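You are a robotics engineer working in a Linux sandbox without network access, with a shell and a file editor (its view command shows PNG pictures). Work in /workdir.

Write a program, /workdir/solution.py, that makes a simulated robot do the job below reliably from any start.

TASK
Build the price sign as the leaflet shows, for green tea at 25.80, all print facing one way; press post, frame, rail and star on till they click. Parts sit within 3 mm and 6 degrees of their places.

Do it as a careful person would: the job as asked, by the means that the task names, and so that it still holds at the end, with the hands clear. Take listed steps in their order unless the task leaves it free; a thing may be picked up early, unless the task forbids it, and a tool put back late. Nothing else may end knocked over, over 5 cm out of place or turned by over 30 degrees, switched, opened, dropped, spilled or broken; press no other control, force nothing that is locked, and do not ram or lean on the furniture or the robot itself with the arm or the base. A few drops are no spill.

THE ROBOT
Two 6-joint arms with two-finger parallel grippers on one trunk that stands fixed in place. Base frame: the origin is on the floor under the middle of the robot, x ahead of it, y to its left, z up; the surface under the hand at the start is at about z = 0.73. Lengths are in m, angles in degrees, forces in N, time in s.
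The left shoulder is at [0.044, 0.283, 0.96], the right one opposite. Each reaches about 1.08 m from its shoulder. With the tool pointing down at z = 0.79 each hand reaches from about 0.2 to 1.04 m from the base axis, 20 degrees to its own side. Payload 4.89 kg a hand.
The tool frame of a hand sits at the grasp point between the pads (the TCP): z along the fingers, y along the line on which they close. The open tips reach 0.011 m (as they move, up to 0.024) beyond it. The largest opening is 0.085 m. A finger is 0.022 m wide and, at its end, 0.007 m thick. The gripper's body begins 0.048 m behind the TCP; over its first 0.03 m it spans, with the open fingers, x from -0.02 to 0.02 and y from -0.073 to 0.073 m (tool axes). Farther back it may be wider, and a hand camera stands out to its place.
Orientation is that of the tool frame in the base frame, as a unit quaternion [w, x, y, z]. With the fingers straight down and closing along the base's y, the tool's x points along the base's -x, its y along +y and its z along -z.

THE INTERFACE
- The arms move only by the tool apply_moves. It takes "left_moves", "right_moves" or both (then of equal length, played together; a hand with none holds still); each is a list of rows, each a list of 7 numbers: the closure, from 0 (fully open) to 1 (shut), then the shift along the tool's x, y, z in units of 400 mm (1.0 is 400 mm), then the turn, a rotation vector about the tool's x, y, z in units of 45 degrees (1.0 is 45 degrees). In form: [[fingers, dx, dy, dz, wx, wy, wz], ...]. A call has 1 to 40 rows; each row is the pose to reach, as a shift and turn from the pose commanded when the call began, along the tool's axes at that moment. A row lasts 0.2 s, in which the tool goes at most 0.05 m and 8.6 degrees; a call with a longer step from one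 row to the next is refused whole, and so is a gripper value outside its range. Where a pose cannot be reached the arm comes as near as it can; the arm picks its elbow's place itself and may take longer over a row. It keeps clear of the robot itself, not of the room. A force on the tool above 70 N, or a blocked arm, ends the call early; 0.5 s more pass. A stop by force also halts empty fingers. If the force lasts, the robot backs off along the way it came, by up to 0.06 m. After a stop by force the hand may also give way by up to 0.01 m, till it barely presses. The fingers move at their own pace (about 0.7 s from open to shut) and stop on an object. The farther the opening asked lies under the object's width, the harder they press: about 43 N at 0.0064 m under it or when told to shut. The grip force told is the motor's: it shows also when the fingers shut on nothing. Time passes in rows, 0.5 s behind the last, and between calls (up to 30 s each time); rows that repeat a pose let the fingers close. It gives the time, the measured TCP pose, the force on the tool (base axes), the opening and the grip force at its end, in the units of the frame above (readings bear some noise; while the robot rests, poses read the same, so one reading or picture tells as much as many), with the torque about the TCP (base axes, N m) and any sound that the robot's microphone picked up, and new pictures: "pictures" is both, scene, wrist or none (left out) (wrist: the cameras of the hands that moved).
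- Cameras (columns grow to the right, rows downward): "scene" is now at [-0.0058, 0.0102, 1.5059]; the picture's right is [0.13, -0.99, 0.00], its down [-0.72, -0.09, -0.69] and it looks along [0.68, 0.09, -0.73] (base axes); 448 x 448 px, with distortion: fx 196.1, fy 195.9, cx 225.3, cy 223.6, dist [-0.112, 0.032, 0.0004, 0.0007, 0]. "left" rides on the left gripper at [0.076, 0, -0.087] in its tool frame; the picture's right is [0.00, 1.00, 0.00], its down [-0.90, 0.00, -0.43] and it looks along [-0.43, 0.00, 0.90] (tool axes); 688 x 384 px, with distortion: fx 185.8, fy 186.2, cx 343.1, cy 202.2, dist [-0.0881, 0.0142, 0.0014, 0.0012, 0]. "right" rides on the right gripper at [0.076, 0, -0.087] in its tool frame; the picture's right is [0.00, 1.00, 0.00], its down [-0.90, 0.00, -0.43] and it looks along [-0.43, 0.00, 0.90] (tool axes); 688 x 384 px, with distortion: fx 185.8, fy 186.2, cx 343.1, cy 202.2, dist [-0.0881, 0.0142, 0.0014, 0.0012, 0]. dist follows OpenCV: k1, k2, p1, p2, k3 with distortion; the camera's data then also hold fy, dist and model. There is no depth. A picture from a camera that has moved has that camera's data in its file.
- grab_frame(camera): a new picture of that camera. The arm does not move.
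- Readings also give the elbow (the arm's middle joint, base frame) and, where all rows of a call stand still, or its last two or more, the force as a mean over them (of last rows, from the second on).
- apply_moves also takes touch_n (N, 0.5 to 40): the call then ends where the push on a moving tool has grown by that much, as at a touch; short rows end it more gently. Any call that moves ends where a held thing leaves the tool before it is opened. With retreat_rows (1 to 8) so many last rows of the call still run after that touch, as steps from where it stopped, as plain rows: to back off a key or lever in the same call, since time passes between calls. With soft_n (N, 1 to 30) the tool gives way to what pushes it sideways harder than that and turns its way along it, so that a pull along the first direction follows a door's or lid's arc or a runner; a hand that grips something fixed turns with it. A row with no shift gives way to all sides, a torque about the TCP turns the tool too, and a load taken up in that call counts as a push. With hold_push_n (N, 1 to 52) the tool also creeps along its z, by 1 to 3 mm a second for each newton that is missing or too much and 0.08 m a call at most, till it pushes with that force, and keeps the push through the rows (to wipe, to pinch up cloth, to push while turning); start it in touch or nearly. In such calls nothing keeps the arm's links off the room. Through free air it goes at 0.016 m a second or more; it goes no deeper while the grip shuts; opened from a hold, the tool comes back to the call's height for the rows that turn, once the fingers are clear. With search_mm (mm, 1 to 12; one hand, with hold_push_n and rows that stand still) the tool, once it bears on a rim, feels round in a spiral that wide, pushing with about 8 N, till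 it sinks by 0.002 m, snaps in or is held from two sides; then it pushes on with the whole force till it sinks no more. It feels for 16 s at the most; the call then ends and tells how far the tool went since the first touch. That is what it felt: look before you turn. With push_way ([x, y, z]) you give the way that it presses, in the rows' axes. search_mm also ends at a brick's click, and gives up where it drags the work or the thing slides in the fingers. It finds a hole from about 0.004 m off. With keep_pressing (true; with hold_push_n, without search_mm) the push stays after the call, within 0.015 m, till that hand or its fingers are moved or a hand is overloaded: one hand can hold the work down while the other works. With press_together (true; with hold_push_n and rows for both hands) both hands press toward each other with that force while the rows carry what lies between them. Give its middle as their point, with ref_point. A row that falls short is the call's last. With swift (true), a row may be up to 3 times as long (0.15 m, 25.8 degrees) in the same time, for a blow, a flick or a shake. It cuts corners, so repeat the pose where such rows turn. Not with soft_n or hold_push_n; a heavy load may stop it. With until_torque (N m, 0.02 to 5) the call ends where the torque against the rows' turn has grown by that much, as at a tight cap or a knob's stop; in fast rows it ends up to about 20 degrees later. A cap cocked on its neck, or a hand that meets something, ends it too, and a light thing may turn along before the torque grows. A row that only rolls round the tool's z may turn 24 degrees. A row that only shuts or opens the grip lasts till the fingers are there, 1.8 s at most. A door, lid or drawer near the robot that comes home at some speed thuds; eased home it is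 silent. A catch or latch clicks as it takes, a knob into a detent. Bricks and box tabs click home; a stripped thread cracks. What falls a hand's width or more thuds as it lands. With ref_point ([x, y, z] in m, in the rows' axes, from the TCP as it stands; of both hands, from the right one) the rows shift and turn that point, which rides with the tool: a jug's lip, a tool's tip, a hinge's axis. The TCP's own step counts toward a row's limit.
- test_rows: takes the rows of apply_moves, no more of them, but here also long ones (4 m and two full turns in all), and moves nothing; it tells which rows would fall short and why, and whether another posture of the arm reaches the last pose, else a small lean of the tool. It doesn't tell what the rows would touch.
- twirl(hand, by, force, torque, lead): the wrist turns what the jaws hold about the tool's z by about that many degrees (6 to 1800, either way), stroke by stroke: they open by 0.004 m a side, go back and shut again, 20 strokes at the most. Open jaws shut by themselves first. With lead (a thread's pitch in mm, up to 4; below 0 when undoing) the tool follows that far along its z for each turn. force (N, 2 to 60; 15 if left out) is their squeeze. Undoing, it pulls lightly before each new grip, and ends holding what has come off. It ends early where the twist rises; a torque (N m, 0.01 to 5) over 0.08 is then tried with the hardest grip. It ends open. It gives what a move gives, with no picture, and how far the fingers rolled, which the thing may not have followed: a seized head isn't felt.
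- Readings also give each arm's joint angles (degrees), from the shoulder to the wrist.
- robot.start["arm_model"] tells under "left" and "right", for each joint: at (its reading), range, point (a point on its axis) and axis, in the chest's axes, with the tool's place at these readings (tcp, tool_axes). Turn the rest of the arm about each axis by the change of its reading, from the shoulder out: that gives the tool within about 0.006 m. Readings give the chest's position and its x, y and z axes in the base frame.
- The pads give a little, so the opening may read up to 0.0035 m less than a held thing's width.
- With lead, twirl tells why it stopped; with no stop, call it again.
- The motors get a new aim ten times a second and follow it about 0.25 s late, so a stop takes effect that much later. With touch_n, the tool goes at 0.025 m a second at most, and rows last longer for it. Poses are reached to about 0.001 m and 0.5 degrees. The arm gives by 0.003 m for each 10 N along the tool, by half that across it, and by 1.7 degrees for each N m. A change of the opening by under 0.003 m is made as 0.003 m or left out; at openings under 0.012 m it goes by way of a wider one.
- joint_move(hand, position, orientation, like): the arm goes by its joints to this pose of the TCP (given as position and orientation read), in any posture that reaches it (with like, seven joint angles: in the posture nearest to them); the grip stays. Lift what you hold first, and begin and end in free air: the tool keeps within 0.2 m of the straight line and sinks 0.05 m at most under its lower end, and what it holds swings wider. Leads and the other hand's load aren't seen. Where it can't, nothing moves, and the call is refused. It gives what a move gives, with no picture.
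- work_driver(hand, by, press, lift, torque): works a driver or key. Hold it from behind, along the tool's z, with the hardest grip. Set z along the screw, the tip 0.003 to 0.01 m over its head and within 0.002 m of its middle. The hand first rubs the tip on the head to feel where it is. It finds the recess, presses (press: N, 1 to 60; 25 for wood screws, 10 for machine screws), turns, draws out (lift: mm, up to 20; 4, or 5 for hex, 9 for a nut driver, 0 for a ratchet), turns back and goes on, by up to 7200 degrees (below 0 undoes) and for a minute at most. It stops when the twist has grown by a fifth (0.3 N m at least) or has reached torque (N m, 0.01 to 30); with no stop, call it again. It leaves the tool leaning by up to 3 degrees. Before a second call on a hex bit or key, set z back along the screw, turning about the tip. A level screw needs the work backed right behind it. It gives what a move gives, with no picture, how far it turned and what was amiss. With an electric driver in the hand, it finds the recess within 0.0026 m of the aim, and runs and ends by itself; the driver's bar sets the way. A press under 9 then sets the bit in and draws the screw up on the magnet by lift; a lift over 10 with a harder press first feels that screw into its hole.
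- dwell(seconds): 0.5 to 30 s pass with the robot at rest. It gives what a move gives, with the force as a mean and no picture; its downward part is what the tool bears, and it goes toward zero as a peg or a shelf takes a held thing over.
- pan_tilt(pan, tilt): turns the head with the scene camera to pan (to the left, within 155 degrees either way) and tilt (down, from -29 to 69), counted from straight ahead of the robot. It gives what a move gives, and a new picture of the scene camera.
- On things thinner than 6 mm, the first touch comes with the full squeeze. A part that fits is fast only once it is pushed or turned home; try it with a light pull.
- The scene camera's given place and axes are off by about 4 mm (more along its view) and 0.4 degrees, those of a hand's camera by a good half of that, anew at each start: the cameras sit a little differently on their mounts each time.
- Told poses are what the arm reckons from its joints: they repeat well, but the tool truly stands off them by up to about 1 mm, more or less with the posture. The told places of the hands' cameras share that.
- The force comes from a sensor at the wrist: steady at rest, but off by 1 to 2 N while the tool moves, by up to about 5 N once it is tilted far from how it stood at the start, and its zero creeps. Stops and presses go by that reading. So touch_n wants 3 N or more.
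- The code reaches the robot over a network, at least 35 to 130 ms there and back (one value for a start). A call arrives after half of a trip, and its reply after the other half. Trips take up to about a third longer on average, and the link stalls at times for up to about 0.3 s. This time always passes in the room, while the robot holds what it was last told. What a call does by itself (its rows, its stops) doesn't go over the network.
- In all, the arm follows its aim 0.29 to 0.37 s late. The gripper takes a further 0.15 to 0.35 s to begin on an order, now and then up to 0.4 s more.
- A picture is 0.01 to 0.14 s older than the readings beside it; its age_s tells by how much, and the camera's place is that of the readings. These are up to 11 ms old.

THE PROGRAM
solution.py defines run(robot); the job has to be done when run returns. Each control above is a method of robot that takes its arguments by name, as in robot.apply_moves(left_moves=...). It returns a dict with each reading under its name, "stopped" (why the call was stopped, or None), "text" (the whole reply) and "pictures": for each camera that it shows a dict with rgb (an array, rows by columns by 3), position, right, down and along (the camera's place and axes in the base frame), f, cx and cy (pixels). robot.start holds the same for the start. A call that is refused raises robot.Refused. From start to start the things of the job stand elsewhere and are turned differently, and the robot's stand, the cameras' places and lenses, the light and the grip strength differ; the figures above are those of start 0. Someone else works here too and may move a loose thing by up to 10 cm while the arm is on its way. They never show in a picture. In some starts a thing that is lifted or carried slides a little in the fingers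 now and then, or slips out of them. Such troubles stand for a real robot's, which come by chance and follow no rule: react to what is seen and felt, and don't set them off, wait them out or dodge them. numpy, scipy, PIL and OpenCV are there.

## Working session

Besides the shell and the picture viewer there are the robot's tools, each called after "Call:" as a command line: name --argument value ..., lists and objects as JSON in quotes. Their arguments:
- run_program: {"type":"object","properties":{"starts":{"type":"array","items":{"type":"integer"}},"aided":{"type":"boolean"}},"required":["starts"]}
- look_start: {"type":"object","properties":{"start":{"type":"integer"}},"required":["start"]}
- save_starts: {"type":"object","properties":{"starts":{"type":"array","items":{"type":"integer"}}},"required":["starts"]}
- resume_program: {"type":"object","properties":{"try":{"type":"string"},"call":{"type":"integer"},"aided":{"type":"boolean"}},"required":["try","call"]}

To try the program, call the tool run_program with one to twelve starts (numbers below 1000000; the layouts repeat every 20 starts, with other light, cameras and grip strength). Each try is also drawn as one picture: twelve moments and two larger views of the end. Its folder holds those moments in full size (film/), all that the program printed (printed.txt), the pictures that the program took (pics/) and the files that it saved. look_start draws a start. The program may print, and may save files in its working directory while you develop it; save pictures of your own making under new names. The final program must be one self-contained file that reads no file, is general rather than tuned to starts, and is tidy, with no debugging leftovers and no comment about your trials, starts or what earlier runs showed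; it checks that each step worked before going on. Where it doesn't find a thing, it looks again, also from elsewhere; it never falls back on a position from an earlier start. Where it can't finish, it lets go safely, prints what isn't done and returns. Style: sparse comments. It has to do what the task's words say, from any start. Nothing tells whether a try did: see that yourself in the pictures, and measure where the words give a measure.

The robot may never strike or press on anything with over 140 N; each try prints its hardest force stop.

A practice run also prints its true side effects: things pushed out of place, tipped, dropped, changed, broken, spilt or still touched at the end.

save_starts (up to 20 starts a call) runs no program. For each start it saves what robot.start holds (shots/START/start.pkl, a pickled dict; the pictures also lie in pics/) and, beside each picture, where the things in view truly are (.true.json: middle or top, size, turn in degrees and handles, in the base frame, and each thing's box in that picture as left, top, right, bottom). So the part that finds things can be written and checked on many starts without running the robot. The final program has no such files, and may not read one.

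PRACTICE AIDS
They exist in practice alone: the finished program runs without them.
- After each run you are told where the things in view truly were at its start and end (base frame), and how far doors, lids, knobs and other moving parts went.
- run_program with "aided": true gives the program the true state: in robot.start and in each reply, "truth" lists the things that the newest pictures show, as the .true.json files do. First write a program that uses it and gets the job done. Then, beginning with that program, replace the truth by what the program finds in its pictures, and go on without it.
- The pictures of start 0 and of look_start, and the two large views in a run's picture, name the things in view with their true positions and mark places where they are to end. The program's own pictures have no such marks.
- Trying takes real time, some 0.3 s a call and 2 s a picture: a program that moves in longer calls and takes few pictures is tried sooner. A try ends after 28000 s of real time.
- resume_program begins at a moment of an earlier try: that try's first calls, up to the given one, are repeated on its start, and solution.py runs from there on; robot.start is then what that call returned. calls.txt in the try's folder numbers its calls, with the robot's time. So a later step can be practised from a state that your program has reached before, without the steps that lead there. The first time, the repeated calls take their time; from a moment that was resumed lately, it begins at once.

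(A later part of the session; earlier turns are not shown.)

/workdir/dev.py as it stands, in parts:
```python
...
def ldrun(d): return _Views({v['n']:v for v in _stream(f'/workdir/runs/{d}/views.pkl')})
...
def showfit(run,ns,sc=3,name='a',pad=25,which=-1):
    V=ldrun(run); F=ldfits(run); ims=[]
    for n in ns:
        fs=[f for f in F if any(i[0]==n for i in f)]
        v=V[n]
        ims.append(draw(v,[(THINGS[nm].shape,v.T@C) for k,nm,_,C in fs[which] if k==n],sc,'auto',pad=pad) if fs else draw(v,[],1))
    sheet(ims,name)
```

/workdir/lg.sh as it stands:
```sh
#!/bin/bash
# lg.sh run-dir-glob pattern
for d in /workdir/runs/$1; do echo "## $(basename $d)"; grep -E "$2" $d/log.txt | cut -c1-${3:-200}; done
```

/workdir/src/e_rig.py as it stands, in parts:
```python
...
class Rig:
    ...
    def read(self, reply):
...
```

Call:
run_program --starts '[9,1,2,3]' --aided true

```text
start 9: the program ran to its end; ended at 612 s after 355 calls; force stops 0; side effects: none; picture: runs/012_start9/film.png
truly, at the start (base frame, m): sign foot middle [0.588, 0.004, 0.746], turned -85.0 degrees; figure eight tile middle [0.489, -0.144, 0.768], turned -88.0 degrees; point tile middle [0.492, -0.252, 0.768], turned -88.0 degrees; figure two tile middle [0.493, -0.306, 0.768], turned -88.0 degrees; figure zero tile middle [0.545, -0.163, 0.79], turned -88.0 degrees; white currency tile middle [0.547, -0.221, 0.79], turned -88.0 degrees; figure five tile middle [0.55, -0.337, 0.79], turned -88.0 degrees; green tea card middle [0.59, 0.329, 0.766], turned -92.0 degrees; sign post middle [0.538, 0.146, 0.74], turned -149.0 degrees; sign frame middle [0.683, 0.311, 0.813], turned -94.0 degrees; top rail middle [0.464, 0.278, 0.743], turned 89.0 degrees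; orange star middle [0.648, -0.316, 0.772], turned -98.0 degrees; figure nine tile middle [0.549, -0.279, 0.79], turned -88.0 degrees; post rack middle [0.653, -0.282, 0.742], turned -98.0 degrees; figure six tile middle [0.495, -0.36, 0.768], turned -88.0 degrees; tile rack middle [0.52, -0.251, 0.752], turned -88.0 degrees
truly, at the end (base frame, m): sign foot middle [0.449, 0.011, 0.746], turned 180.0 degrees; figure eight tile middle [0.438, 0.026, 0.856], turned -180.0 degrees; point tile middle [0.468, 0.027, 0.856], turned -180.0 degrees; figure two tile middle [0.543, 0.028, 0.856], turned -179.0 degrees; figure zero tile middle [0.395, 0.026, 0.856], turned -179.0 degrees; white currency tile middle [0.354, 0.026, 0.856], turned -180.0 degrees; figure five tile middle [0.5, 0.027, 0.856], turned -179.0 degrees; green tea card middle [0.449, -0.004, 0.918], turned -180.0 degrees; sign post middle [0.449, 0.011, 0.779], turned 0.0 degrees; sign frame middle [0.449, 0.011, 0.874], turned -180.0 degrees; top rail middle [0.449, -0.003, 0.953], turned -179.0 degrees; orange star middle [0.449, -0.003, 0.987], turned -179.0 degrees; figure six tile middle [0.494, -0.36, 0.768], turned -88.0 degrees; figure nine tile middle [0.548, -0.279, 0.79], turned -88.0 degrees; peach tea card middle [0.54, 0.33, 0.766], turned -92.0 degrees; figure three tile middle [0.489, -0.198, 0.768], turned -88.0 degrees
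[]

start 1: the program ran to its end; ended at 611 s after 339 calls; force stops 0; side effects: none; picture: runs/012_start1/film.png
truly, at the start (base frame, m): sign foot middle [0.51, 0.062, 0.746], turned -66.0 degrees; figure eight tile middle [0.47, -0.094, 0.768], turned -88.0 degrees; point tile middle [0.474, -0.202, 0.768], turned -88.0 degrees; figure two tile middle [0.475, -0.256, 0.768], turned -88.0 degrees; figure zero tile middle [0.527, -0.114, 0.79], turned -88.0 degrees; white currency tile middle [0.529, -0.172, 0.79], turned -88.0 degrees; figure five tile middle [0.532, -0.288, 0.79], turned -88.0 degrees; green tea card middle [0.579, 0.355, 0.766], turned -90.0 degrees; sign post middle [0.618, -0.255, 0.74], turned -17.0 degrees; sign frame middle [0.769, 0.393, 0.803], turned 176.0 degrees; top rail middle [0.467, 0.339, 0.743], turned -96.0 degrees; orange star middle [0.706, -0.179, 0.772], turned -88.0 degrees; figure nine tile middle [0.531, -0.23, 0.79], turned -88.0 degrees; post rack middle [0.704, -0.144, 0.742], turned -88.0 degrees; tile rack middle [0.502, -0.201, 0.752], turned -88.0 degrees; figure six tile middle [0.477, -0.31, 0.768], turned -88.0 degrees
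truly, at the end (base frame, m): sign foot middle [0.45, 0.066, 0.746], turned -180.0 degrees; figure eight tile middle [0.438, 0.081, 0.856], turned -180.0 degrees; point tile middle [0.469, 0.082, 0.856], turned -180.0 degrees; figure two tile middle [0.544, 0.083, 0.856], turned -179.0 degrees; figure zero tile middle [0.396, 0.081, 0.856], turned -180.0 degrees; white currency tile middle [0.354, 0.081, 0.856], turned -180.0 degrees; figure five tile middle [0.5, 0.082, 0.856], turned -180.0 degrees; green tea card middle [0.45, 0.052, 0.918], turned -180.0 degrees; sign post middle [0.45, 0.066, 0.779], turned -1.0 degrees; sign frame middle [0.45, 0.066, 0.874], turned -180.0 degrees; top rail middle [0.467, 0.339, 0.743], turned -96.0 degrees; orange star middle [0.46, 0.164, 0.735], turned 175.0 degrees; figure six tile middle [0.475, -0.31, 0.768], turned -88.0 degrees; peach tea card middle [0.529, 0.355, 0.766], turned -90.0 degrees; figure nine tile middle [0.528, -0.23, 0.79], turned -88.0 degrees; card rack middle [0.554, 0.355, 0.742], turned -90.0 degrees
[]

start 2: the program ran to its end; ended at 117 s after 58 calls; force stops 0; side effects: none; picture: runs/012_start2/film.png
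truly, at the start (base frame, m): sign foot middle [0.625, -0.013, 0.746], turned -145.0 degrees; figure eight tile middle [0.645, -0.193, 0.768], turned -92.0 degrees; point tile middle [0.642, -0.3, 0.768], turned -92.0 degrees; figure two tile middle [0.64, -0.354, 0.768], turned -92.0 degrees; figure zero tile middle [0.7, -0.215, 0.79], turned -92.0 degrees; white currency tile middle [0.699, -0.273, 0.79], turned -92.0 degrees; figure five tile middle [0.695, -0.389, 0.79], turned -92.0 degrees; green tea card middle [0.68, 0.277, 0.766], turned -86.0 degrees; sign post middle [0.825, 0.003, 0.74], turned -96.0 degrees; sign frame middle [0.8, 0.284, 0.813], turned -87.0 degrees; top rail middle [0.566, 0.285, 0.743], turned -95.0 degrees; orange star middle [0.811, -0.319, 0.772], turned -73.0 degrees; figure nine tile middle [0.697, -0.331, 0.79], turned -92.0 degrees; figure three tile middle [0.643, -0.246, 0.768], turned -92.0 degrees; figure six tile middle [0.639, -0.408, 0.768], turned -92.0 degrees; tile rack middle [0.67, -0.301, 0.752], turned -92.0 degrees
truly, at the end (base frame, m): sign foot middle [0.45, 0.001, 0.746], turned 180.0 degrees; figure eight tile middle [0.645, -0.193, 0.768], turned -92.0 degrees; point tile middle [0.642, -0.3, 0.768], turned -92.0 degrees; figure two tile middle [0.64, -0.354, 0.768], turned -92.0 degrees; figure zero tile middle [0.7, -0.215, 0.79], turned -92.0 degrees; white currency tile middle [0.699, -0.273, 0.79], turned -92.0 degrees; figure five tile middle [0.695, -0.389, 0.79], turned -92.0 degrees; green tea card middle [0.68, 0.277, 0.766], turned -86.0 degrees; sign post middle [0.825, 0.003, 0.74], turned -96.0 degrees; sign frame middle [0.8, 0.284, 0.813], turned -87.0 degrees; top rail middle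 [0.566, 0.285, 0.743], turned -95.0 degrees; orange star middle [0.811, -0.319, 0.772], turned -73.0 degrees; figure nine tile middle [0.697, -0.331, 0.79], turned -92.0 degrees; figure six tile middle [0.639, -0.408, 0.768], turned -92.0 degrees; tile rack middle [0.67, -0.301, 0.752], turned -92.0 degrees; price sign leaflet middle [0.976, -0.014, 0.863], turned -90.0 degrees
[]
  File "solution.py", line 1345, in mount_part
    self.take(step.name, hand, grip, self.close_up(step.name, hand))
    ~~~~~~~~~^^^^^^^^^^^^^^^^^^^^^^^^^^^^^^^^^^^^^^^^^^^^^^^^^^^^^^^
  File "solution.py", line 1406, in new
    try: r = old(self, *a, **k)
             ~~~^^^^^^^^^^^^^^^
  File "solution.py", line 1168, in take
    self.fingers(hand, width)
    ~~~~~~~~~~~~^^^^^^^^^^^^^
  File "solution.py", line 779, in fingers
    closure = float(np.clip(1 - width / OPEN, 0, 1))
                                ~~~~~~^~~~~~
TypeError: unsupported operand type(s) for /: 'NoneType' and 'float'

start 3: the program ran to its end; ended at 233 s after 136 calls; force stops 1, the hardest at 70 N; side effects: tile point is still touched; picture: runs/012_start3/film.png
truly, at the start (base frame, m): sign foot middle [0.664, 0.111, 0.746], turned -96.0 degrees; figure eight tile middle [0.606, -0.046, 0.768], turned -79.0 degrees; point tile middle [0.627, -0.152, 0.768], turned -79.0 degrees; figure two tile middle [0.637, -0.205, 0.768], turned -79.0 degrees; figure zero tile middle [0.665, -0.055, 0.79], turned -79.0 degrees; white currency tile middle [0.676, -0.112, 0.79], turned -79.0 degrees; figure five tile middle [0.699, -0.226, 0.79], turned -79.0 degrees; green tea card middle [0.714, 0.398, 0.766], turned -82.0 degrees; sign post middle [0.849, 0.133, 0.74], turned 76.0 degrees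; sign frame middle [0.812, 0.321, 0.813], turned -91.0 degrees; top rail middle [0.577, 0.392, 0.743], turned -84.0 degrees; orange star middle [0.827, -0.169, 0.772], turned -90.0 degrees; peach tea card middle [0.665, 0.391, 0.766], turned -82.0 degrees; figure nine tile middle [0.687, -0.169, 0.79], turned -79.0 degrees; figure six tile middle [0.648, -0.258, 0.768], turned -79.0 degrees; figure three tile middle [0.616, -0.099, 0.768], turned -79.0 degrees
truly, at the end (base frame, m): sign foot middle [0.425, 0.12, 0.746], turned -180.0 degrees; figure eight tile middle [0.605, -0.046, 0.768], turned -79.0 degrees; point tile middle [0.446, 0.137, 0.896], turned -179.0 degrees; figure two tile middle [0.637, -0.205, 0.768], turned -79.0 degrees; figure zero tile middle [0.664, -0.056, 0.79], turned -79.0 degrees; white currency tile middle [0.676, -0.112, 0.79], turned -79.0 degrees; figure five tile middle [0.698, -0.226, 0.79], turned -79.0 degrees; green tea card middle [0.714, 0.398, 0.766], turned -82.0 degrees; sign post middle [0.478, 0.095, 0.751], turned 74.0 degrees; sign frame middle [0.425, 0.121, 0.836], turned -179.0 degrees; top rail middle [0.577, 0.392, 0.743], turned -84.0 degrees; orange star middle [0.827, -0.169, 0.772], turned -90.0 degrees; figure three tile middle [0.616, -0.099, 0.768], turned -79.0 degrees; peach tea card middle [0.665, 0.391, 0.766], turned -82.0 degrees; card rack middle [0.689, 0.395, 0.742], turned -82.0 degrees; tile rack middle [0.654, -0.146, 0.752], turned -79.0 degrees
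[]
^^^^
  File "solution.py", line 1406, in new
    try: r = old(self, *a, **k)
             ~~~^^^^^^^^^^^^^^^
  File "solution.py", line 1346, in mount_part
    return self.insert(step, hand, step.places[k])
           ~~~~~~~~~~~^^^^^^^^^^^^^^^^^^^^^^^^^^^^
  File "solution.py", line 1406, in new
    try: r = old(self, *a, **k)
             ~~~^^^^^^^^^^^^^^^
  File "solution.py", line 1288, in insert
    self.align(step, hand)
    ~~~~~~~~~~^^^^^^^^^^^^
  File "solution.py", line 1272, in align
    raise Trouble("the sign is not where it was")
<run_path>.Trouble: the sign is not where it was
```

```bash
cd /workdir; ./lg.sh '012_start9' 'TROUBLE|TRUTH|reply|pushed|touch|top |calibrate|===== end' 170 | grep -v "hold_push_n.*None \[.*\] {}" ; ./lg.sh '012_start[123]' 'TROUBLE|TRUTH|reply|pushed|touch (post|frame|rail|star)|top |calibrate|===== end' 190 | grep -v "hold_push_n.*None \[.*\] {}"
```

```text
## 012_start9
[40] calibrate left True [448.9  10.6 746.5] yaw 179.6 lean 0.0 truth [0.449, 0.011, 0.746] 180.0
[50] calibrate right True [449.1  11.1 746.5] yaw 179.7 lean 0.0 truth [0.449, 0.011, 0.746] 180.0
[55] TROUBLE in restage no way to take the post
[99] touch post off goal [ 0.24  0.45 -0.75] force [0.5 0.6 1.1] width 19.9 True
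[100]    reply {'hold_push_n': 15, 'push_way': [-0.7092938320622296, -0.002305397070624798, 0.7049091749600257]} None [] {'heard': 'snap'}
[100] pushed 15 post off goal [ 0.54  0.95 -2.15] force [ 1.   2.2 12. ] width 19.9 False
[124] touch frame off goal [ 0.26 -0.32  1.3 ] force [ 0.1  0.1 -1.9] width 15.6 True
[125] pushed 15 frame off goal [ 0.46 -0.82  1.  ] force [-2.4  1.9 13.7] width 15.6 False
[126] pushed 22 frame off goal [ 0.46 -1.02  0.9 ] force [-3.4  2.3 20.5] width 15.6 False
[127]    reply {'hold_push_n': 32, 'push_way': [0.005989790357337494, 0.002029928952486663, 0.9999800006999756]} None [] {'heard': 'snap'}
[127] pushed 32 frame off goal [ 0.56 -0.92 -0.2 ] force [-7.4  2.  30. ] width 15.6 False
[152] touch . off goal [-0.14 -0.39 -1.01] force [ 0.7 -0.9  0.9] width 6.0 True
[176] touch 2 off goal [ 0.19 -0.5  -0.69] force [ 0.2 -0.4  1.1] width 6.0 True
[200] touch 5 off goal [ 0.31 -0.   -0.58] force [ 0.1 -0.6  1.2] width 6.0 True
[224] touch 8 off goal [ 0.44  0.17 -0.53] force [0.8 0.2 0.5] width 6.0 True
[248] touch 0 off goal [-0.16 -0.06 -0.74] force [ 0.2 -0.2  0.9] width 6.0 True
[272] touch yuan off goal [-0.15  0.56  0.61] force [0.3 0.3 0.6] width 6.0 True
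[297] touch card off goal [ 0.22 -0.18 -0.11] force [0.8 0.5 0.7] width 4.0 True
[321] touch rail off goal [-0.37 -0.    2.99] force [0.1 1.3 1.1] width 23.2 True
[322] pushed 15 rail off goal [-0.17 -0.1   2.79] force [-1.4  2.5 13.9] width 23.2 False
[323] pushed 22 rail off goal [ 0.03 -0.3   2.59] force [-2.7  3.3 22.9] width 23.2 False
[324]    reply {'hold_push_n': 32, 'push_way': [0.0039879322051525135, 0.0040119317971594485, 0.9999840002719956]} None [] {'heard': 'snap'}
[324] pushed 32 rail off goal [-0.27 -0.    2.09] force [-4.2  4.6 32.4] width 23.2 False
[349] touch star off goal [0.5  0.03 1.87] force [-0.4 -0.4  1.9] width 6.0 True
[350]    reply {'hold_push_n': 15, 'push_way': [-0.019948548901040117, -0.0160572221005766, 0.9996720567341848]} None [] {'heard': 'snap'}
[350] pushed 15 star off goal [0.5  0.23 0.57] force [-1.4 -1.  14.2] width 6.0 False
[355] ===== end robot t 612.0 real 720
## 012_start1
[40] calibrate left True [450.4  65.3 746.5] yaw 179.9 lean 0.0 truth [0.45, 0.066, 0.746] -180.0
[50] calibrate right True [449.6  66.  746.5] yaw 180.0 lean 0.0 truth [0.45, 0.066, 0.746] -180.0
[91] touch post off goal [-0.45  0.14 -0.51] force [ 2.2 -1.3  0.9] width 20.0 True
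[92] pushed 15 post off goal [ 0.35  0.54 -1.01] force [ 1.5 -1.4 14.1] width 20.0 False
[93]    reply {'hold_push_n': 22, 'push_way': [-0.8244633743095385, 0.0073589239697806315, 0.5658674673986271]} None [] {'heard': 'snap'}
[93] pushed 22 post off goal [ 0.35  0.14 -1.91] force [-1.1 -2.8 20.4] width 20.0 False
[119] touch frame off goal [ 0.13 -0.18  2.34] force [ 0.7 -0.1 -1.2] width 15.6 True
[120] pushed 15 frame off goal [ 0.13 -0.48  1.84] force [-3.5  2.4 15.6] width 15.6 False
[121] pushed 22 frame off goal [ 0.13 -0.48  1.84] force [-3.6  0.5 21.8] width 15.6 False
[122]    reply {'hold_push_n': 32, 'push_way': [-0.0019819623427154895, -0.006005885888168128, 0.9999800003799932]} None [] {'heard': 'snap'}
[122] pushed 32 frame off goal [ 0.13 -0.18  0.84] force [-4.5  1.5 29.1] width 15.6 False
[295] TROUBLE in restage no way to take the rail
[301] TROUBLE in restage no way to take the rail
[305] TROUBLE in restage no way to take the rail
[329] touch star off goal [-0.06  0.06 -4.05] force [ 0.2 -1.4 -0.1] width 6.0 False
[330] pushed 15 star off goal [ 0.44 -0.04 -5.05] force [-1.5 -2.  15.4] width 6.0 False
[331] pushed 22 star off goal [ 0.24  0.66 -4.95] force [-1.4 -1.9 21.6] width 6.0 False
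[332] pushed 32 star off goal [-0.06  0.76 -5.05] force [-1.6 -1.4 32.1] width 6.0 False
[333] pushed 42 star off goal [ 0.14  0.76 -5.15] force [-2.2 -2.7 42.7] width 6.0 False
[334] pushed 50 star off goal [ 0.34  0.86 -5.35] force [-2.7 -2.9 49.4] width 6.0 False
[339] TRUTH moved orange star [0.45, 0.054, 0.978] -179.0 -> [0.46, 0.164, 0.735] 175.0 94
[339]    reply {} None [] {'heard': 'thud'}
[339] ===== end robot t 610.6 real 703
## 012_start2
[41] calibrate left True [450.3   1.1 746.5] yaw 179.9 lean 0.0 truth [0.45, 0.001, 0.746] 180.0
[51] calibrate right True [450.5   1.3 746.5] yaw -179.9 lean 0.0 truth [0.45, 0.001, 0.746] 180.0
[58] ===== end robot t 117.3 real 126
## 012_start3
[40] calibrate left True [425.3 120.1 746.5] yaw -179.7 lean 0.0 truth [0.425, 0.12, 0.746] -180.0
[50] calibrate right True [424.  119.8 746.5] yaw -179.5 lean 0.0 truth [0.425, 0.12, 0.746] -180.0
[79] touch post off goal [-0.15  0.2  19.55] force [-1.4  3.9  0.5] width 20.0 True
[80] pushed 15 post off goal [ 1.15  0.1  18.95] force [-0.3  4.7 15.6] width 20.0 False
[81] pushed 22 post off goal [ 1.55 -0.   18.75] force [-0.3  5.1 22.4] width 20.0 False
[82] TRUTH moved sign post [0.422, 0.119, 0.8] 0.0 -> [0.467, 0.1, 0.763] 73.0 111
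[86] top touch post off goal [ 0.09  0.23 -3.41] force [ 0.  -0.4  0.6] width 0.0 False
[87] top 25 post off goal [ -0.31  -0.27 -27.61] force [0.  0.1 0. ] width 0.0 False
[88] top 35 post off goal [ -0.51  -0.17 -51.31] force [-0.3 -0.2  0.1] width 0.0 False
[89]    reply {'hold_push_n': 45, 'push_way': [-0.002023947377368189, 0.005991844212050488, 0.9999800005199866]} stopped in row 3 (left hand): the force on the tool passed its limit at 70 N 
[89] top 45 post off goal [ -0.01  -0.07 -57.31] force [ 0.5 -0.5  0.2] width 0.0 True
[90] top 52 post off goal [ -0.01  -0.17 -57.51] force [-10.1   6.2  51.8] width 0.0 False
[113] touch frame off goal [ 0.11  0.01 -4.11] force [-0.4  0.2 -2. ] width 15.7 False
[114] pushed 15 frame off goal [  0.01   0.21 -24.91] force [ 0.  -0.3 -1.7] width 15.7 False
[115] TRUTH moved sign post [0.473, 0.097, 0.762] 73.0 -> [0.478, 0.095, 0.751] 74.0 90
[115] pushed 22 frame off goal [  0.01  -0.49 -36.71] force [-6.8  1.3 23.7] width 15.7 False
[116] pushed 32 frame off goal [ -0.39  -0.59 -36.81] force [-6.7  1.1 31.1] width 15.7 False
[117] pushed 42 frame off goal [  0.61  -1.19 -36.81] force [-7.5  0.8 38.5] width 15.7 False
[118] pushed 50 frame off goal [  1.81  -1.19 -37.41] force [-7.3  0.6 46.5] width 15.7 False
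[136] TROUBLE in insert the sign is not where it was
[136] TROUBLE in mount_part the sign is not where it was
[136] ===== end robot t 232.5 real 255
```

View /workdir/runs/012_start9/film.png

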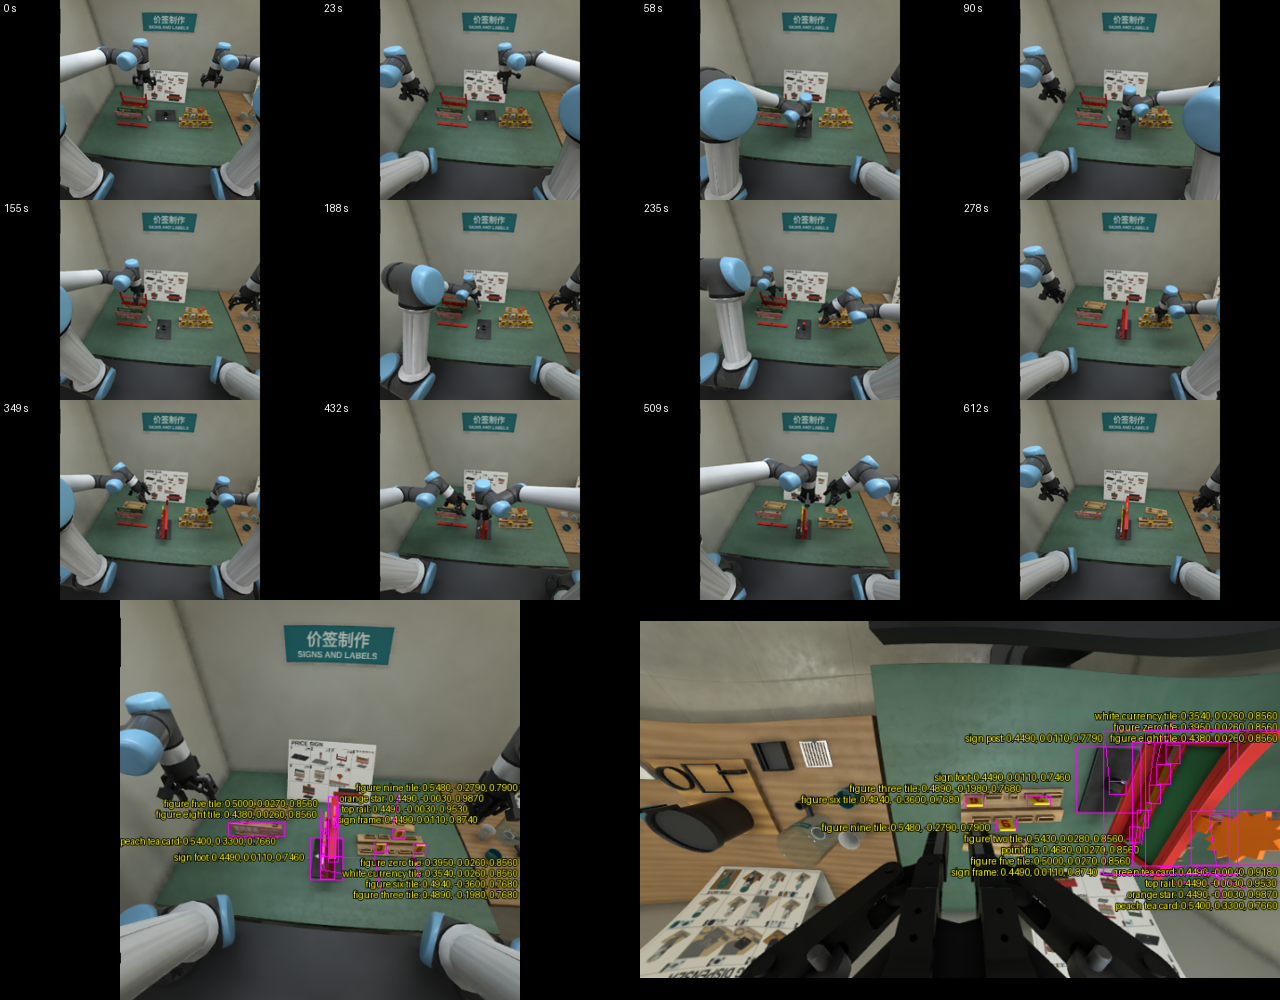

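```bash
cd /workdir
awk '/===== post/,/touch post/' runs/012_start3/log.txt | cut -c1-230; grep -E "search (rail|post)" runs/012_start[19]/log.txt | cut -c1-200; awk '/===== post/,/Traceback/' runs/012_start2/log.txt | cut -c1-200; python3 - <<'E'
exec(open('dev.py').read())
V=ldrun('012_start3'); ns=[n for n in V if V[n].held['left'] and V[n].held['left'][0]=='post' or V[n].held['right'] and V[n].held['right'][0]=='post']; print(ns)
showfit('012_start3',ns,3,pad=10)
E
```

```text
[55] ===== post robot t 107.8 real 113
[55] plan post ('left', 'cost 0.00', array([-16.96,   0.  ,  69.18]), array([0.71, 0.  , 0.71]), 0)
[58]   fit post@19:0.40 [-0.7  0.1 -1.8  0.2 -0.6  1. ]
[58] refit post True [848.  133.  743.6] yaw -26.9 lean 90.3 truth [0.849, 0.133, 0.74] 76.0
[61]   fit post@19:0.40 post@20:0.50 [ 1.3 -0.1 -2.2  0.2  0.2  0.2]
[61] refit post True [849.3 132.9 741.4] yaw -23.0 lean 90.3 truth [0.849, 0.133, 0.74] 76.0
[65] took post width 20.0 [ 0.2  0.2 -1.9]
[69]   fit post@21:0.44 foot@21:0.95 post@22:0.31 foot@22:0.88 [ 1.1  0.5  0.2 -0.   0.  -0.1] [-0.5  0.6  0.4  0.  -2.8  0.1] [-0.9  0.3 -0.4 -0.1 -0.1  0. ]
[72]   fit post@23:0.37 foot@23:0.97 post@24:0.31 foot@24:0.90 [ 0.   0.  -0.1 -0.   0.  -0. ] [-0.4  0.  -0.5 -0.1 -1.6 -0.2] [-0.8  0.3 -0.4 -0.1 -0.1  0. ]
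[72] hover post off goal [ 0.21  0.54 -0.16] force [-1.5  3.6 -0.5] width 20.0 False
[75]   fit post@25:0.38 foot@25:0.97 post@26:0.33 foot@26:0.91 [-0.1 -0.1 -0.2 -0.   0.  -0. ] [-0.   0.1 -0.4 -0.1 -1.4 -0.2] [-0.8  0.2 -0.2 -0.1 -0.1  0. ]
[75] hover post off goal [0.45 0.6  1.15] force [-1.3  4.  -0.9] width 20.0 False
[79] touch post off goal [-0.15  0.2  19.55] force [-1.4  3.9  0.5] width 20.0 True
runs/012_start1/log.txt:[17] search rail True [1.29 0.86 0.56 0.43] [463.7 340.2 741.6] yaw -96.2 lean 1.3 truth [0.467, 0.339, 0.743] -96.0
runs/012_start1/log.txt:[17] search post True [1.05 0.89 0.94 0.74] [ 613.2 -254.6  746.7] yaw -150.7 lean 89.2 truth [0.618, -0.255, 0.74] -17.0
runs/012_start1/log.txt:[301] search rail True [1.69 0.91 0.75 0.72] [468.  339.1 742.8] yaw -96.4 lean 0.2 truth [0.467, 0.339, 0.743] -96.0
runs/012_start1/log.txt:[305] search rail True [1.67 0.86 0.81 0.57] [467.9 339.3 742.7] yaw -96.4 lean 0.2 truth [0.467, 0.339, 0.743] -96.0
runs/012_start1/log.txt:[309] search rail True [1.64 0.88 0.71 0.55] [467.9 339.1 742.5] yaw -96.4 lean 0.4 truth [0.467, 0.339, 0.743] -96.0
runs/012_start9/log.txt:[17] search rail True [1.55 0.93 0.5  0.44] [462.5 279.3 743.1] yaw -91.0 lean 2.3 truth [0.464, 0.278, 0.743] 89.0
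runs/012_start9/log.txt:[17] search post True [1.1  0.88 0.76 0.6 ] [537.8 146.8 736.8] yaw -136.7 lean 90.2 truth [0.538, 0.146, 0.74] -149.0
runs/012_start9/log.txt:[63] search post True [1.22 0.87 0.79 0.66] [536.8 145.4 740.8] yaw -146.6 lean 90.4 truth [0.538, 0.146, 0.74] -149.0
[56] ===== post robot t 112.4 real 121
[56] plan post ('left', 'cost 1.30', array([-18.67,   0.  ,  62.27]), array([-0.42,  0.  , -0.91]), 1)
[58]   fit post@19:0.52 [ 0.8  2.7 -3.3 -0.1 -0.2  0.1]
[58] refit post True [824.9   3.6 740.2] yaw 70.0 lean 89.7 truth [0.825, 0.003, 0.74] -96.0
[58] Traceback (most recent call last):
[21, 22, 23, 24, 25, 26]
```

View /workdir/v/a.png

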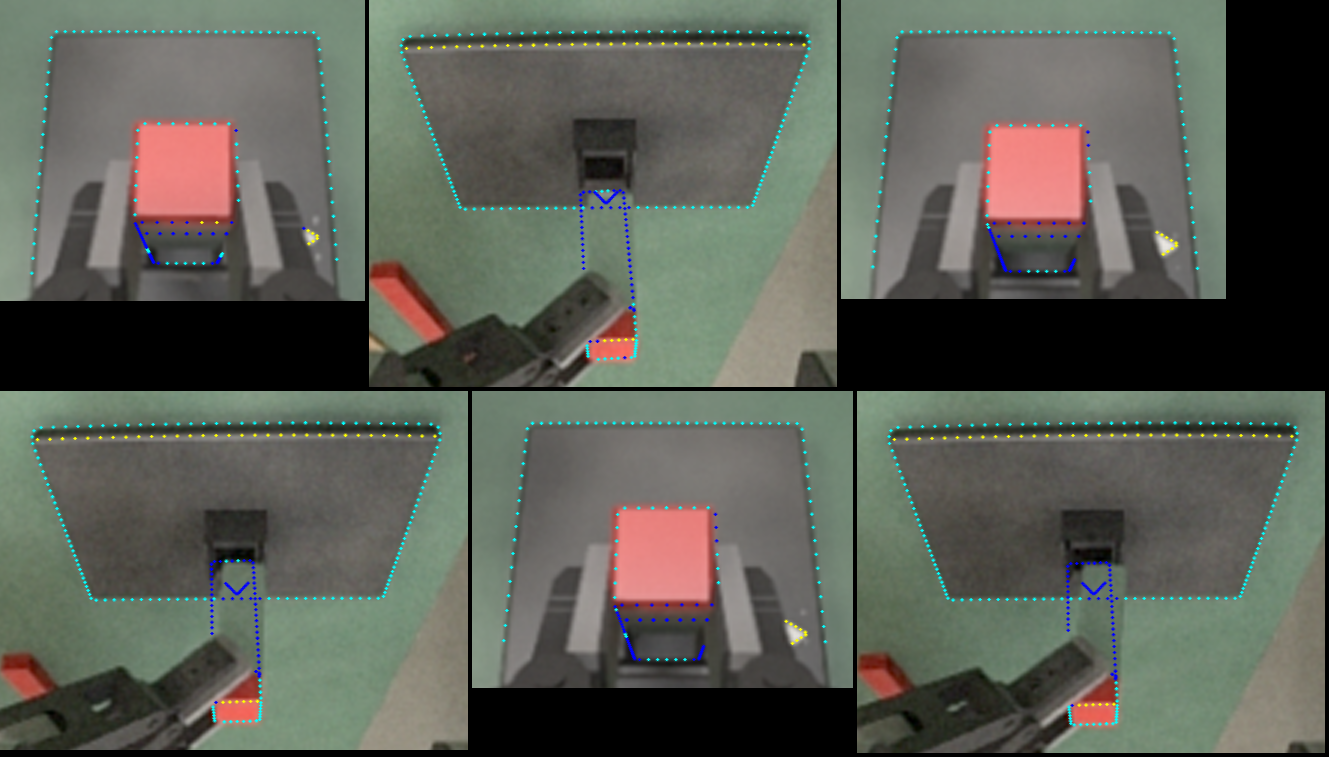

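```bash
cd /workdir && wc -l src/*.py dbg.py dev.py && cat src/a_geom.py src/b_parts.py
```

```text
  168 src/a_geom.py
   97 src/b_parts.py
  282 src/c_vision.py
   87 src/d_arm.py
  255 src/e_rig.py
  160 src/f_bench.py
  301 src/g_job.py
   16 src/z_main.py
   92 dbg.py
  109 dev.py
 1567 total
"""Builds the price sign: post, frame, six tiles, green tea card, rail and star on the foot."""
import cv2
import numpy as np
from scipy.optimize import linear_sum_assignment
from scipy.spatial.transform import Rotation

MM = 0.001
HANDS = ("left", "right")
OTHER = {"left": "right", "right": "left"}
SIDE = {"left": 1.0, "right": -1.0}
TABLE = 0.73


# ---------------------------------------------------------------- poses

def pose(p=(0, 0, 0), R=None):
    T = np.eye(4)
    T[:3, 3] = p
    if R is not None:
        T[:3, :3] = R
    return T


def shift(x=0.0, y=0.0, z=0.0):
    return pose((x, y, z))


def turn(axis, degrees):
    return pose(R=Rotation.from_euler(axis, degrees, degrees=True).as_matrix())


def twist(v):
    return pose(v[:3], cv2.Rodrigues(np.array(v[3:6], float))[0])


def untwist(T):
    return np.r_[T[:3, 3], Rotation.from_matrix(T[:3, :3]).as_rotvec()]


def inv(T):
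    return pose(-T[:3, :3].T @ T[:3, 3], T[:3, :3].T)


def apply(T, points):
    return np.asarray(points) @ T[:3, :3].T + T[:3, 3]


def heading(T):
    return np.degrees(np.arctan2(T[1, 0], T[0, 0]))


def lean(T):
    return np.degrees(np.arccos(np.clip(T[2, 2], -1, 1)))


def apart(A, B):
    v = untwist(inv(A) @ B)
    return np.linalg.norm(v[:3]), np.degrees(np.linalg.norm(v[3:]))


def unit(v):
    return v / (np.linalg.norm(v, axis=-1, keepdims=True) + 1e-12)


def wrap(degrees):
    return (degrees + 180) % 360 - 180


DOWN = turn("y", 180)


# ---------------------------------------------------------------- shapes

class Boxes:
    """A set of oriented boxes."""

    def __init__(self, centres=(), halves=(), axes=None):
        self.c = np.array(centres, float).reshape(-1, 3)
        self.h = np.array(halves, float).reshape(-1, 3)
        self.R = np.tile(np.eye(3), (len(self.c), 1, 1)) if axes is None else np.array(axes).reshape(-1, 3, 3)

    @staticmethod
    def spans(rows):
        a = np.sort(np.array([r[:6] for r in rows], float).reshape(-1, 3, 2), axis=2) * MM
        return Boxes(a.mean(2), (a[:, :, 1] - a[:, :, 0]) / 2)

    @staticmethod
    def join(sets):
        sets = [Boxes()] + list(sets)
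        return Boxes(*(np.concatenate([getattr(s, k) for s in sets]) for k in "chR"))

    def at(self, T):
        return Boxes(apply(T, self.c), self.h, T[:3, :3] @ self.R)

    def pick(self, keep):
        return Boxes(self.c[keep], self.h[keep], self.R[keep])

    def grown(self, by):
        return Boxes(self.c, self.h + by, self.R)

    def distance(self, points):
        """Signed distance of each point to the nearest box."""
        if not len(self.c):
            return np.full(len(points), 9.0)
        q = np.abs((points[None] - self.c[:, None]) @ self.R) - self.h[:, None]
        return (np.linalg.norm(np.maximum(q, 0), axis=2) + np.minimum(q.max(2), 0)).min(0)

    def hits(self, eye, points):
        """Where each ray from the eye first meets a box, as a share of the way to its point."""
        if not len(self.c):
            return np.full(len(points), np.inf)
        o = (eye - self.c)[:, None] @ self.R
        d = (points - eye)[None] @ self.R
        d = 1 / np.where(np.abs(d) < 1e-12, 1e-12, d)
        a, b = (-self.h[:, None] - o) * d, (self.h[:, None] - o) * d
        near, far = np.minimum(a, b).max(2), np.maximum(a, b).min(2)
        return np.where((near <= far) & (near > 0), near, np.inf).min(0)

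    def near(self, point, radius):
        return self.pick(np.linalg.norm(self.c - point, axis=1) < radius + np.linalg.norm(self.h, axis=1))

    def skin(self, step):
        """Points on the boxes' faces, about a step apart."""
        out = []
        for c, h, R in zip(self.c, self.h, self.R):
            g = np.stack(np.meshgrid(*(np.linspace(-1, 1, int(np.ceil(2 * k / step)) + 1) for k in h)), -1)
            g = g.reshape(-1, 3)
            out.append(c + (g[np.abs(g).max(1) > 0.999] * h) @ R.T)
        return np.concatenate(out)


class Shape:
    """A part as coloured boxes (mm), with points along the edges that a camera can see."""

    def __init__(self, rows, outlines=(), step=4.0):
        self.boxes = Boxes.spans(rows)
        self.colours = np.array([r[6] for r in rows])
        found = []
        for c, h, colour in zip(self.boxes.c, self.boxes.h, self.colours):
            if colour == "unseen":
                continue
            same = self.boxes.pick(self.colours == colour)
            for k in range(3):
                t, u, v = np.roll(np.eye(3), -k, axis=0)
                for n1, n2 in ((u, v), (u, -v), (-u, v), (-u, -v)):
                    p = self._along(c + h * (n1 + n2 - t), c + h * (n1 + n2 + t), step)
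                    free = np.all([same.distance(p + 1e-4 * n) > 0 for n in (n1 - n2, n2 - n1, n1 + n2)], axis=0)
                    found += [(q, t, n1, n2, colour) for q in p[free]]
        for corners, normal, colour, flat in outlines:
            corners, normal = np.array(corners) * MM, np.array(normal, float)
            following = np.roll(corners, -1, axis=0)
            sense = np.sign(np.cross(corners, following).sum(0) @ normal)
            for a, b in zip(corners, following):
                t = unit(b - a)
                side = sense * np.cross(t, normal)
                other = unit(normal + 0.2 * side) if flat else side
                found += [(q, t, normal, other, colour) for q in self._along(a, b, step / 2)]
        self.p, self.t, self.n1, self.n2, self.tint = (np.array(x) for x in zip(*found))

    @staticmethod
    def _along(a, b, step):
        length = np.linalg.norm(b - a) / MM
        n = int(np.clip(round(length / step), 2, 32)) if length > 3.5 else 0
        return a + (b - a) * ((np.arange(n) + 0.5) / max(n, 1))[:, None]


def mirrored(rows):
    return rows + [(-r[0], -r[1], *r[2:]) for r in rows]


# ---------------------------------------------------------------- the things (mm; x along, -y to the front, z up)

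PRICE = ("2", "5", ".", "8", "0", "yuan")
TILE_WIDTH = {".": 14.0, "yuan": 35.0}
TILE_EDGES = np.cumsum([0] + [TILE_WIDTH.get(mark, 38.0) + 5.2 for mark in PRICE])
TILE_EDGES -= TILE_EDGES[-1] / 2
RACK_SLOTS = [(-108, -28, 8, None), (-54, -28, 8, None), (0, -28, 8, "."), (54, -28, 8, None), (108, -28, 8, None),
              (-87, 28, 30, None), (-29, 28, 30, "yuan"), (29, 28, 30, None), (87, 28, 30, None)]


def mm(x=0.0, y=0.0, z=0.0):
    return shift(x * MM, y * MM, z * MM)


def tile_row(mark, x=0.0, y=0.0, z=0.0):
    half = TILE_WIDTH.get(mark, 38.0) / 2
    return x - half, x + half, y - 3, y + 3, z, z + 60, "white" if mark == "yuan" else "yellow"


def pocket(x, y, z, half_x, half_y, height):
    a, b = half_x - 3, half_y - 3
    return [(x + x0, x + x1, y + y0, y + y1, z, z + height, "unseen") for x0, x1, y0, y1 in (
        (-half_x, half_x, -half_y, -b), (-half_x, half_x, b, half_y), (-half_x, -a, -b, b), (a, half_x, -b, b))]


def star_outline(y):
    angle = np.radians(np.arange(-60, 241, 15))
    size = np.where(np.arange(len(angle)) % 2, 0.8, 1.0)
    return np.c_[39.0 * size * np.cos(angle), np.full(len(angle), y), 40.5 + 25.3 * size * np.sin(angle)]


class Thing:
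    """Something on the table: its shape, the colours to search it by and the heights it may stand at."""

    def __init__(self, shape, colours, heights=(0,), headings=(-180, 180), solid=None):
        self.shape, self.colours, self.headings = shape, colours, headings
        self.solid = Boxes.spans(solid) if solid else shape.boxes
        self.stances = [mm(z=h) for h in heights]
        self.skin = self.solid.skin(0.008)
        self.least = 0.45


def make_things():
    facing = (-135, -45)
    arrow = ([(-10, -36, 12.2), (10, -36, 12.2), (0, -53, 12.2)], (0, 0, 1), "white", True)
    frame = mirrored([(113.5, 127.8, 6.4, 21.6, 22, 87, "red"), (121.3, 127.8, 6.4, 21.6, 87, 146, "red"),
                      (113.5, 121.3, 6.4, 11.3, 87, 146, "red"), (113.5, 121.3, 16.7, 21.6, 87, 146, "red"),
                      (114.3, 117.3, -19.7, -12.3, 22, 42.3, "red")])
    frame += [(-127.8, 127.8, -22.7, 22.7, 14, 22, "red"), (-113.5, 113.5, 6.4, 21.6, 80.6, 87, "red"),
              (-117.3, 117.3, -22.7, -19.7, 22, 42.3, "red"), (-117.3, 117.3, -12.3, -9.3, 22, 42.3, "red"),
              (-14.5, 14.5, -14.5, 14.5, -1, 14, "red")]
    frame += [(x - 1.5, x + 1.5, -19.7, -12.3, 22, 42.3, "red") for x in TILE_EDGES[1:-1]]
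    star = [(-11.7, 11.7, -6.3, 6.3, 0, 15, "orange"), (-29, 29, -2.9, 2.9, 29, 52, "unseen"),
            (-17, 17, -2.9, 2.9, 15, 60, "unseen")]
    rack = [(-140, 140, -45, 45, 0, 8, "wood"), (-140, 140, 10, 45, 8, 30, "wood")]
    for x, y, z, mark in RACK_SLOTS:
        rack += pocket(x, y, z, TILE_WIDTH.get(mark, 38.0) / 2 + 5, 8, 14)
    card = (-120, 120, -2, 2, 0, 56)
    sheet = [(-210, 210, 0, 1, 0, 297, "paper")]
    things = {
        "foot": Thing(Shape([(-89.8, 89.8, -59.8, 59.8, 2, 10.3, "black"), (-15.4, 15.4, -15.4, 15.4, 10.3, 33, "unseen")],
                            [arrow]), {"black": 1.0}, solid=[(-90, 90, -60, 60, 0, 12), (-15.4, 15.4, -15.4, 15.4, 12, 33)]),
        "post": Thing(Shape([(-10, 10, -10, 10, 0, 61, "metal"), (-10, 10, -10, 10, 61, 75, "red")], step=3),
                      {"red": 0.6, "metal": 0.4}),
        "frame": Thing(Shape(frame), {"red": 1.0}, (0, 10)),
        "card": Thing(Shape([(*card, "green")]), {"green": 1.0}, (8,), facing),
        "rail": Thing(Shape([(-131.4, 131.4, -11.5, 11.5, 0, 15.7, "red"), (-8, 8, -3, 3, 15.7, 27, "red")]),
                      {"red": 1.0}, headings=(-180, 0)),
        "star": Thing(Shape(star, [(star_outline(y), (0, np.sign(y), 0), "orange", False) for y in (-3, 3)]),
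                      {"orange": 1.0}, (10,), facing,
                      solid=star[:1] + [(-38, 38, -3, 3, 28, 53), (-20, 20, -3, 3, 15, 65)]),
        "full rack": Thing(Shape(rack + [tile_row(m, x, y, z) for x, y, z, m in RACK_SLOTS]),
                           {"yellow": 0.6, "wood": 0.4}, headings=facing),
        "tile rack": Thing(Shape(rack), {"wood": 1.0}, headings=facing),
        "card rack": Thing(Shape([(-100, 100, -40, 40, 0, 8, "wood"), (-120, 120, -27, -23, 8, 64, "pink")] + mirrored(
            [(58, 82, y, y + 7, 8, 24, "unseen") for y in (-35, -22, 15, 28)])),
            {"pink": 0.7, "wood": 0.3}, headings=facing),
        "star rack": Thing(Shape([(-100, 100, -35, 35, 0, 10, "wood")] + pocket(-58, 0, 10, 15, 15, 14)
                                 + pocket(35, 0, 10, 16.5, 11, 12)), {"wood": 1.0}, headings=facing),
        "frame rest": Thing(Shape([(-110, 110, -45, 45, 0, 10, "wood")] + mirrored(
            [(70, 90, -24, 24, 10, 22, "unseen"), (70, 90, -32, -25, 10, 34, "unseen"),
             (70, 90, 25, 32, 10, 34, "unseen")])), {"wood": 1.0}, headings=facing),
        "leaflet": Thing(Shape(sheet, step=8), {"paper": 1.0}, headings=facing,
                         solid=[(-210, 210, 0, 20, 0, 297)]),
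    }
    things["leaflet"].stances = [mm(z=4) @ turn("x", -30)]
    things["frame"].stances += [mm(z=8) @ turn("y", a) for a in (-10, 10)]
    things["post"].stances = [mm(z=h) @ turn("y", 90) @ mm(z=-37.5) for h in (10, 18)]
    for mark in PRICE + ("3", "6", "9"):
        row = tile_row(mark)
        things[mark] = Thing(Shape([row], step=2.5), {row[6]: 1.0}, ())
    return things


THINGS = make_things()
```

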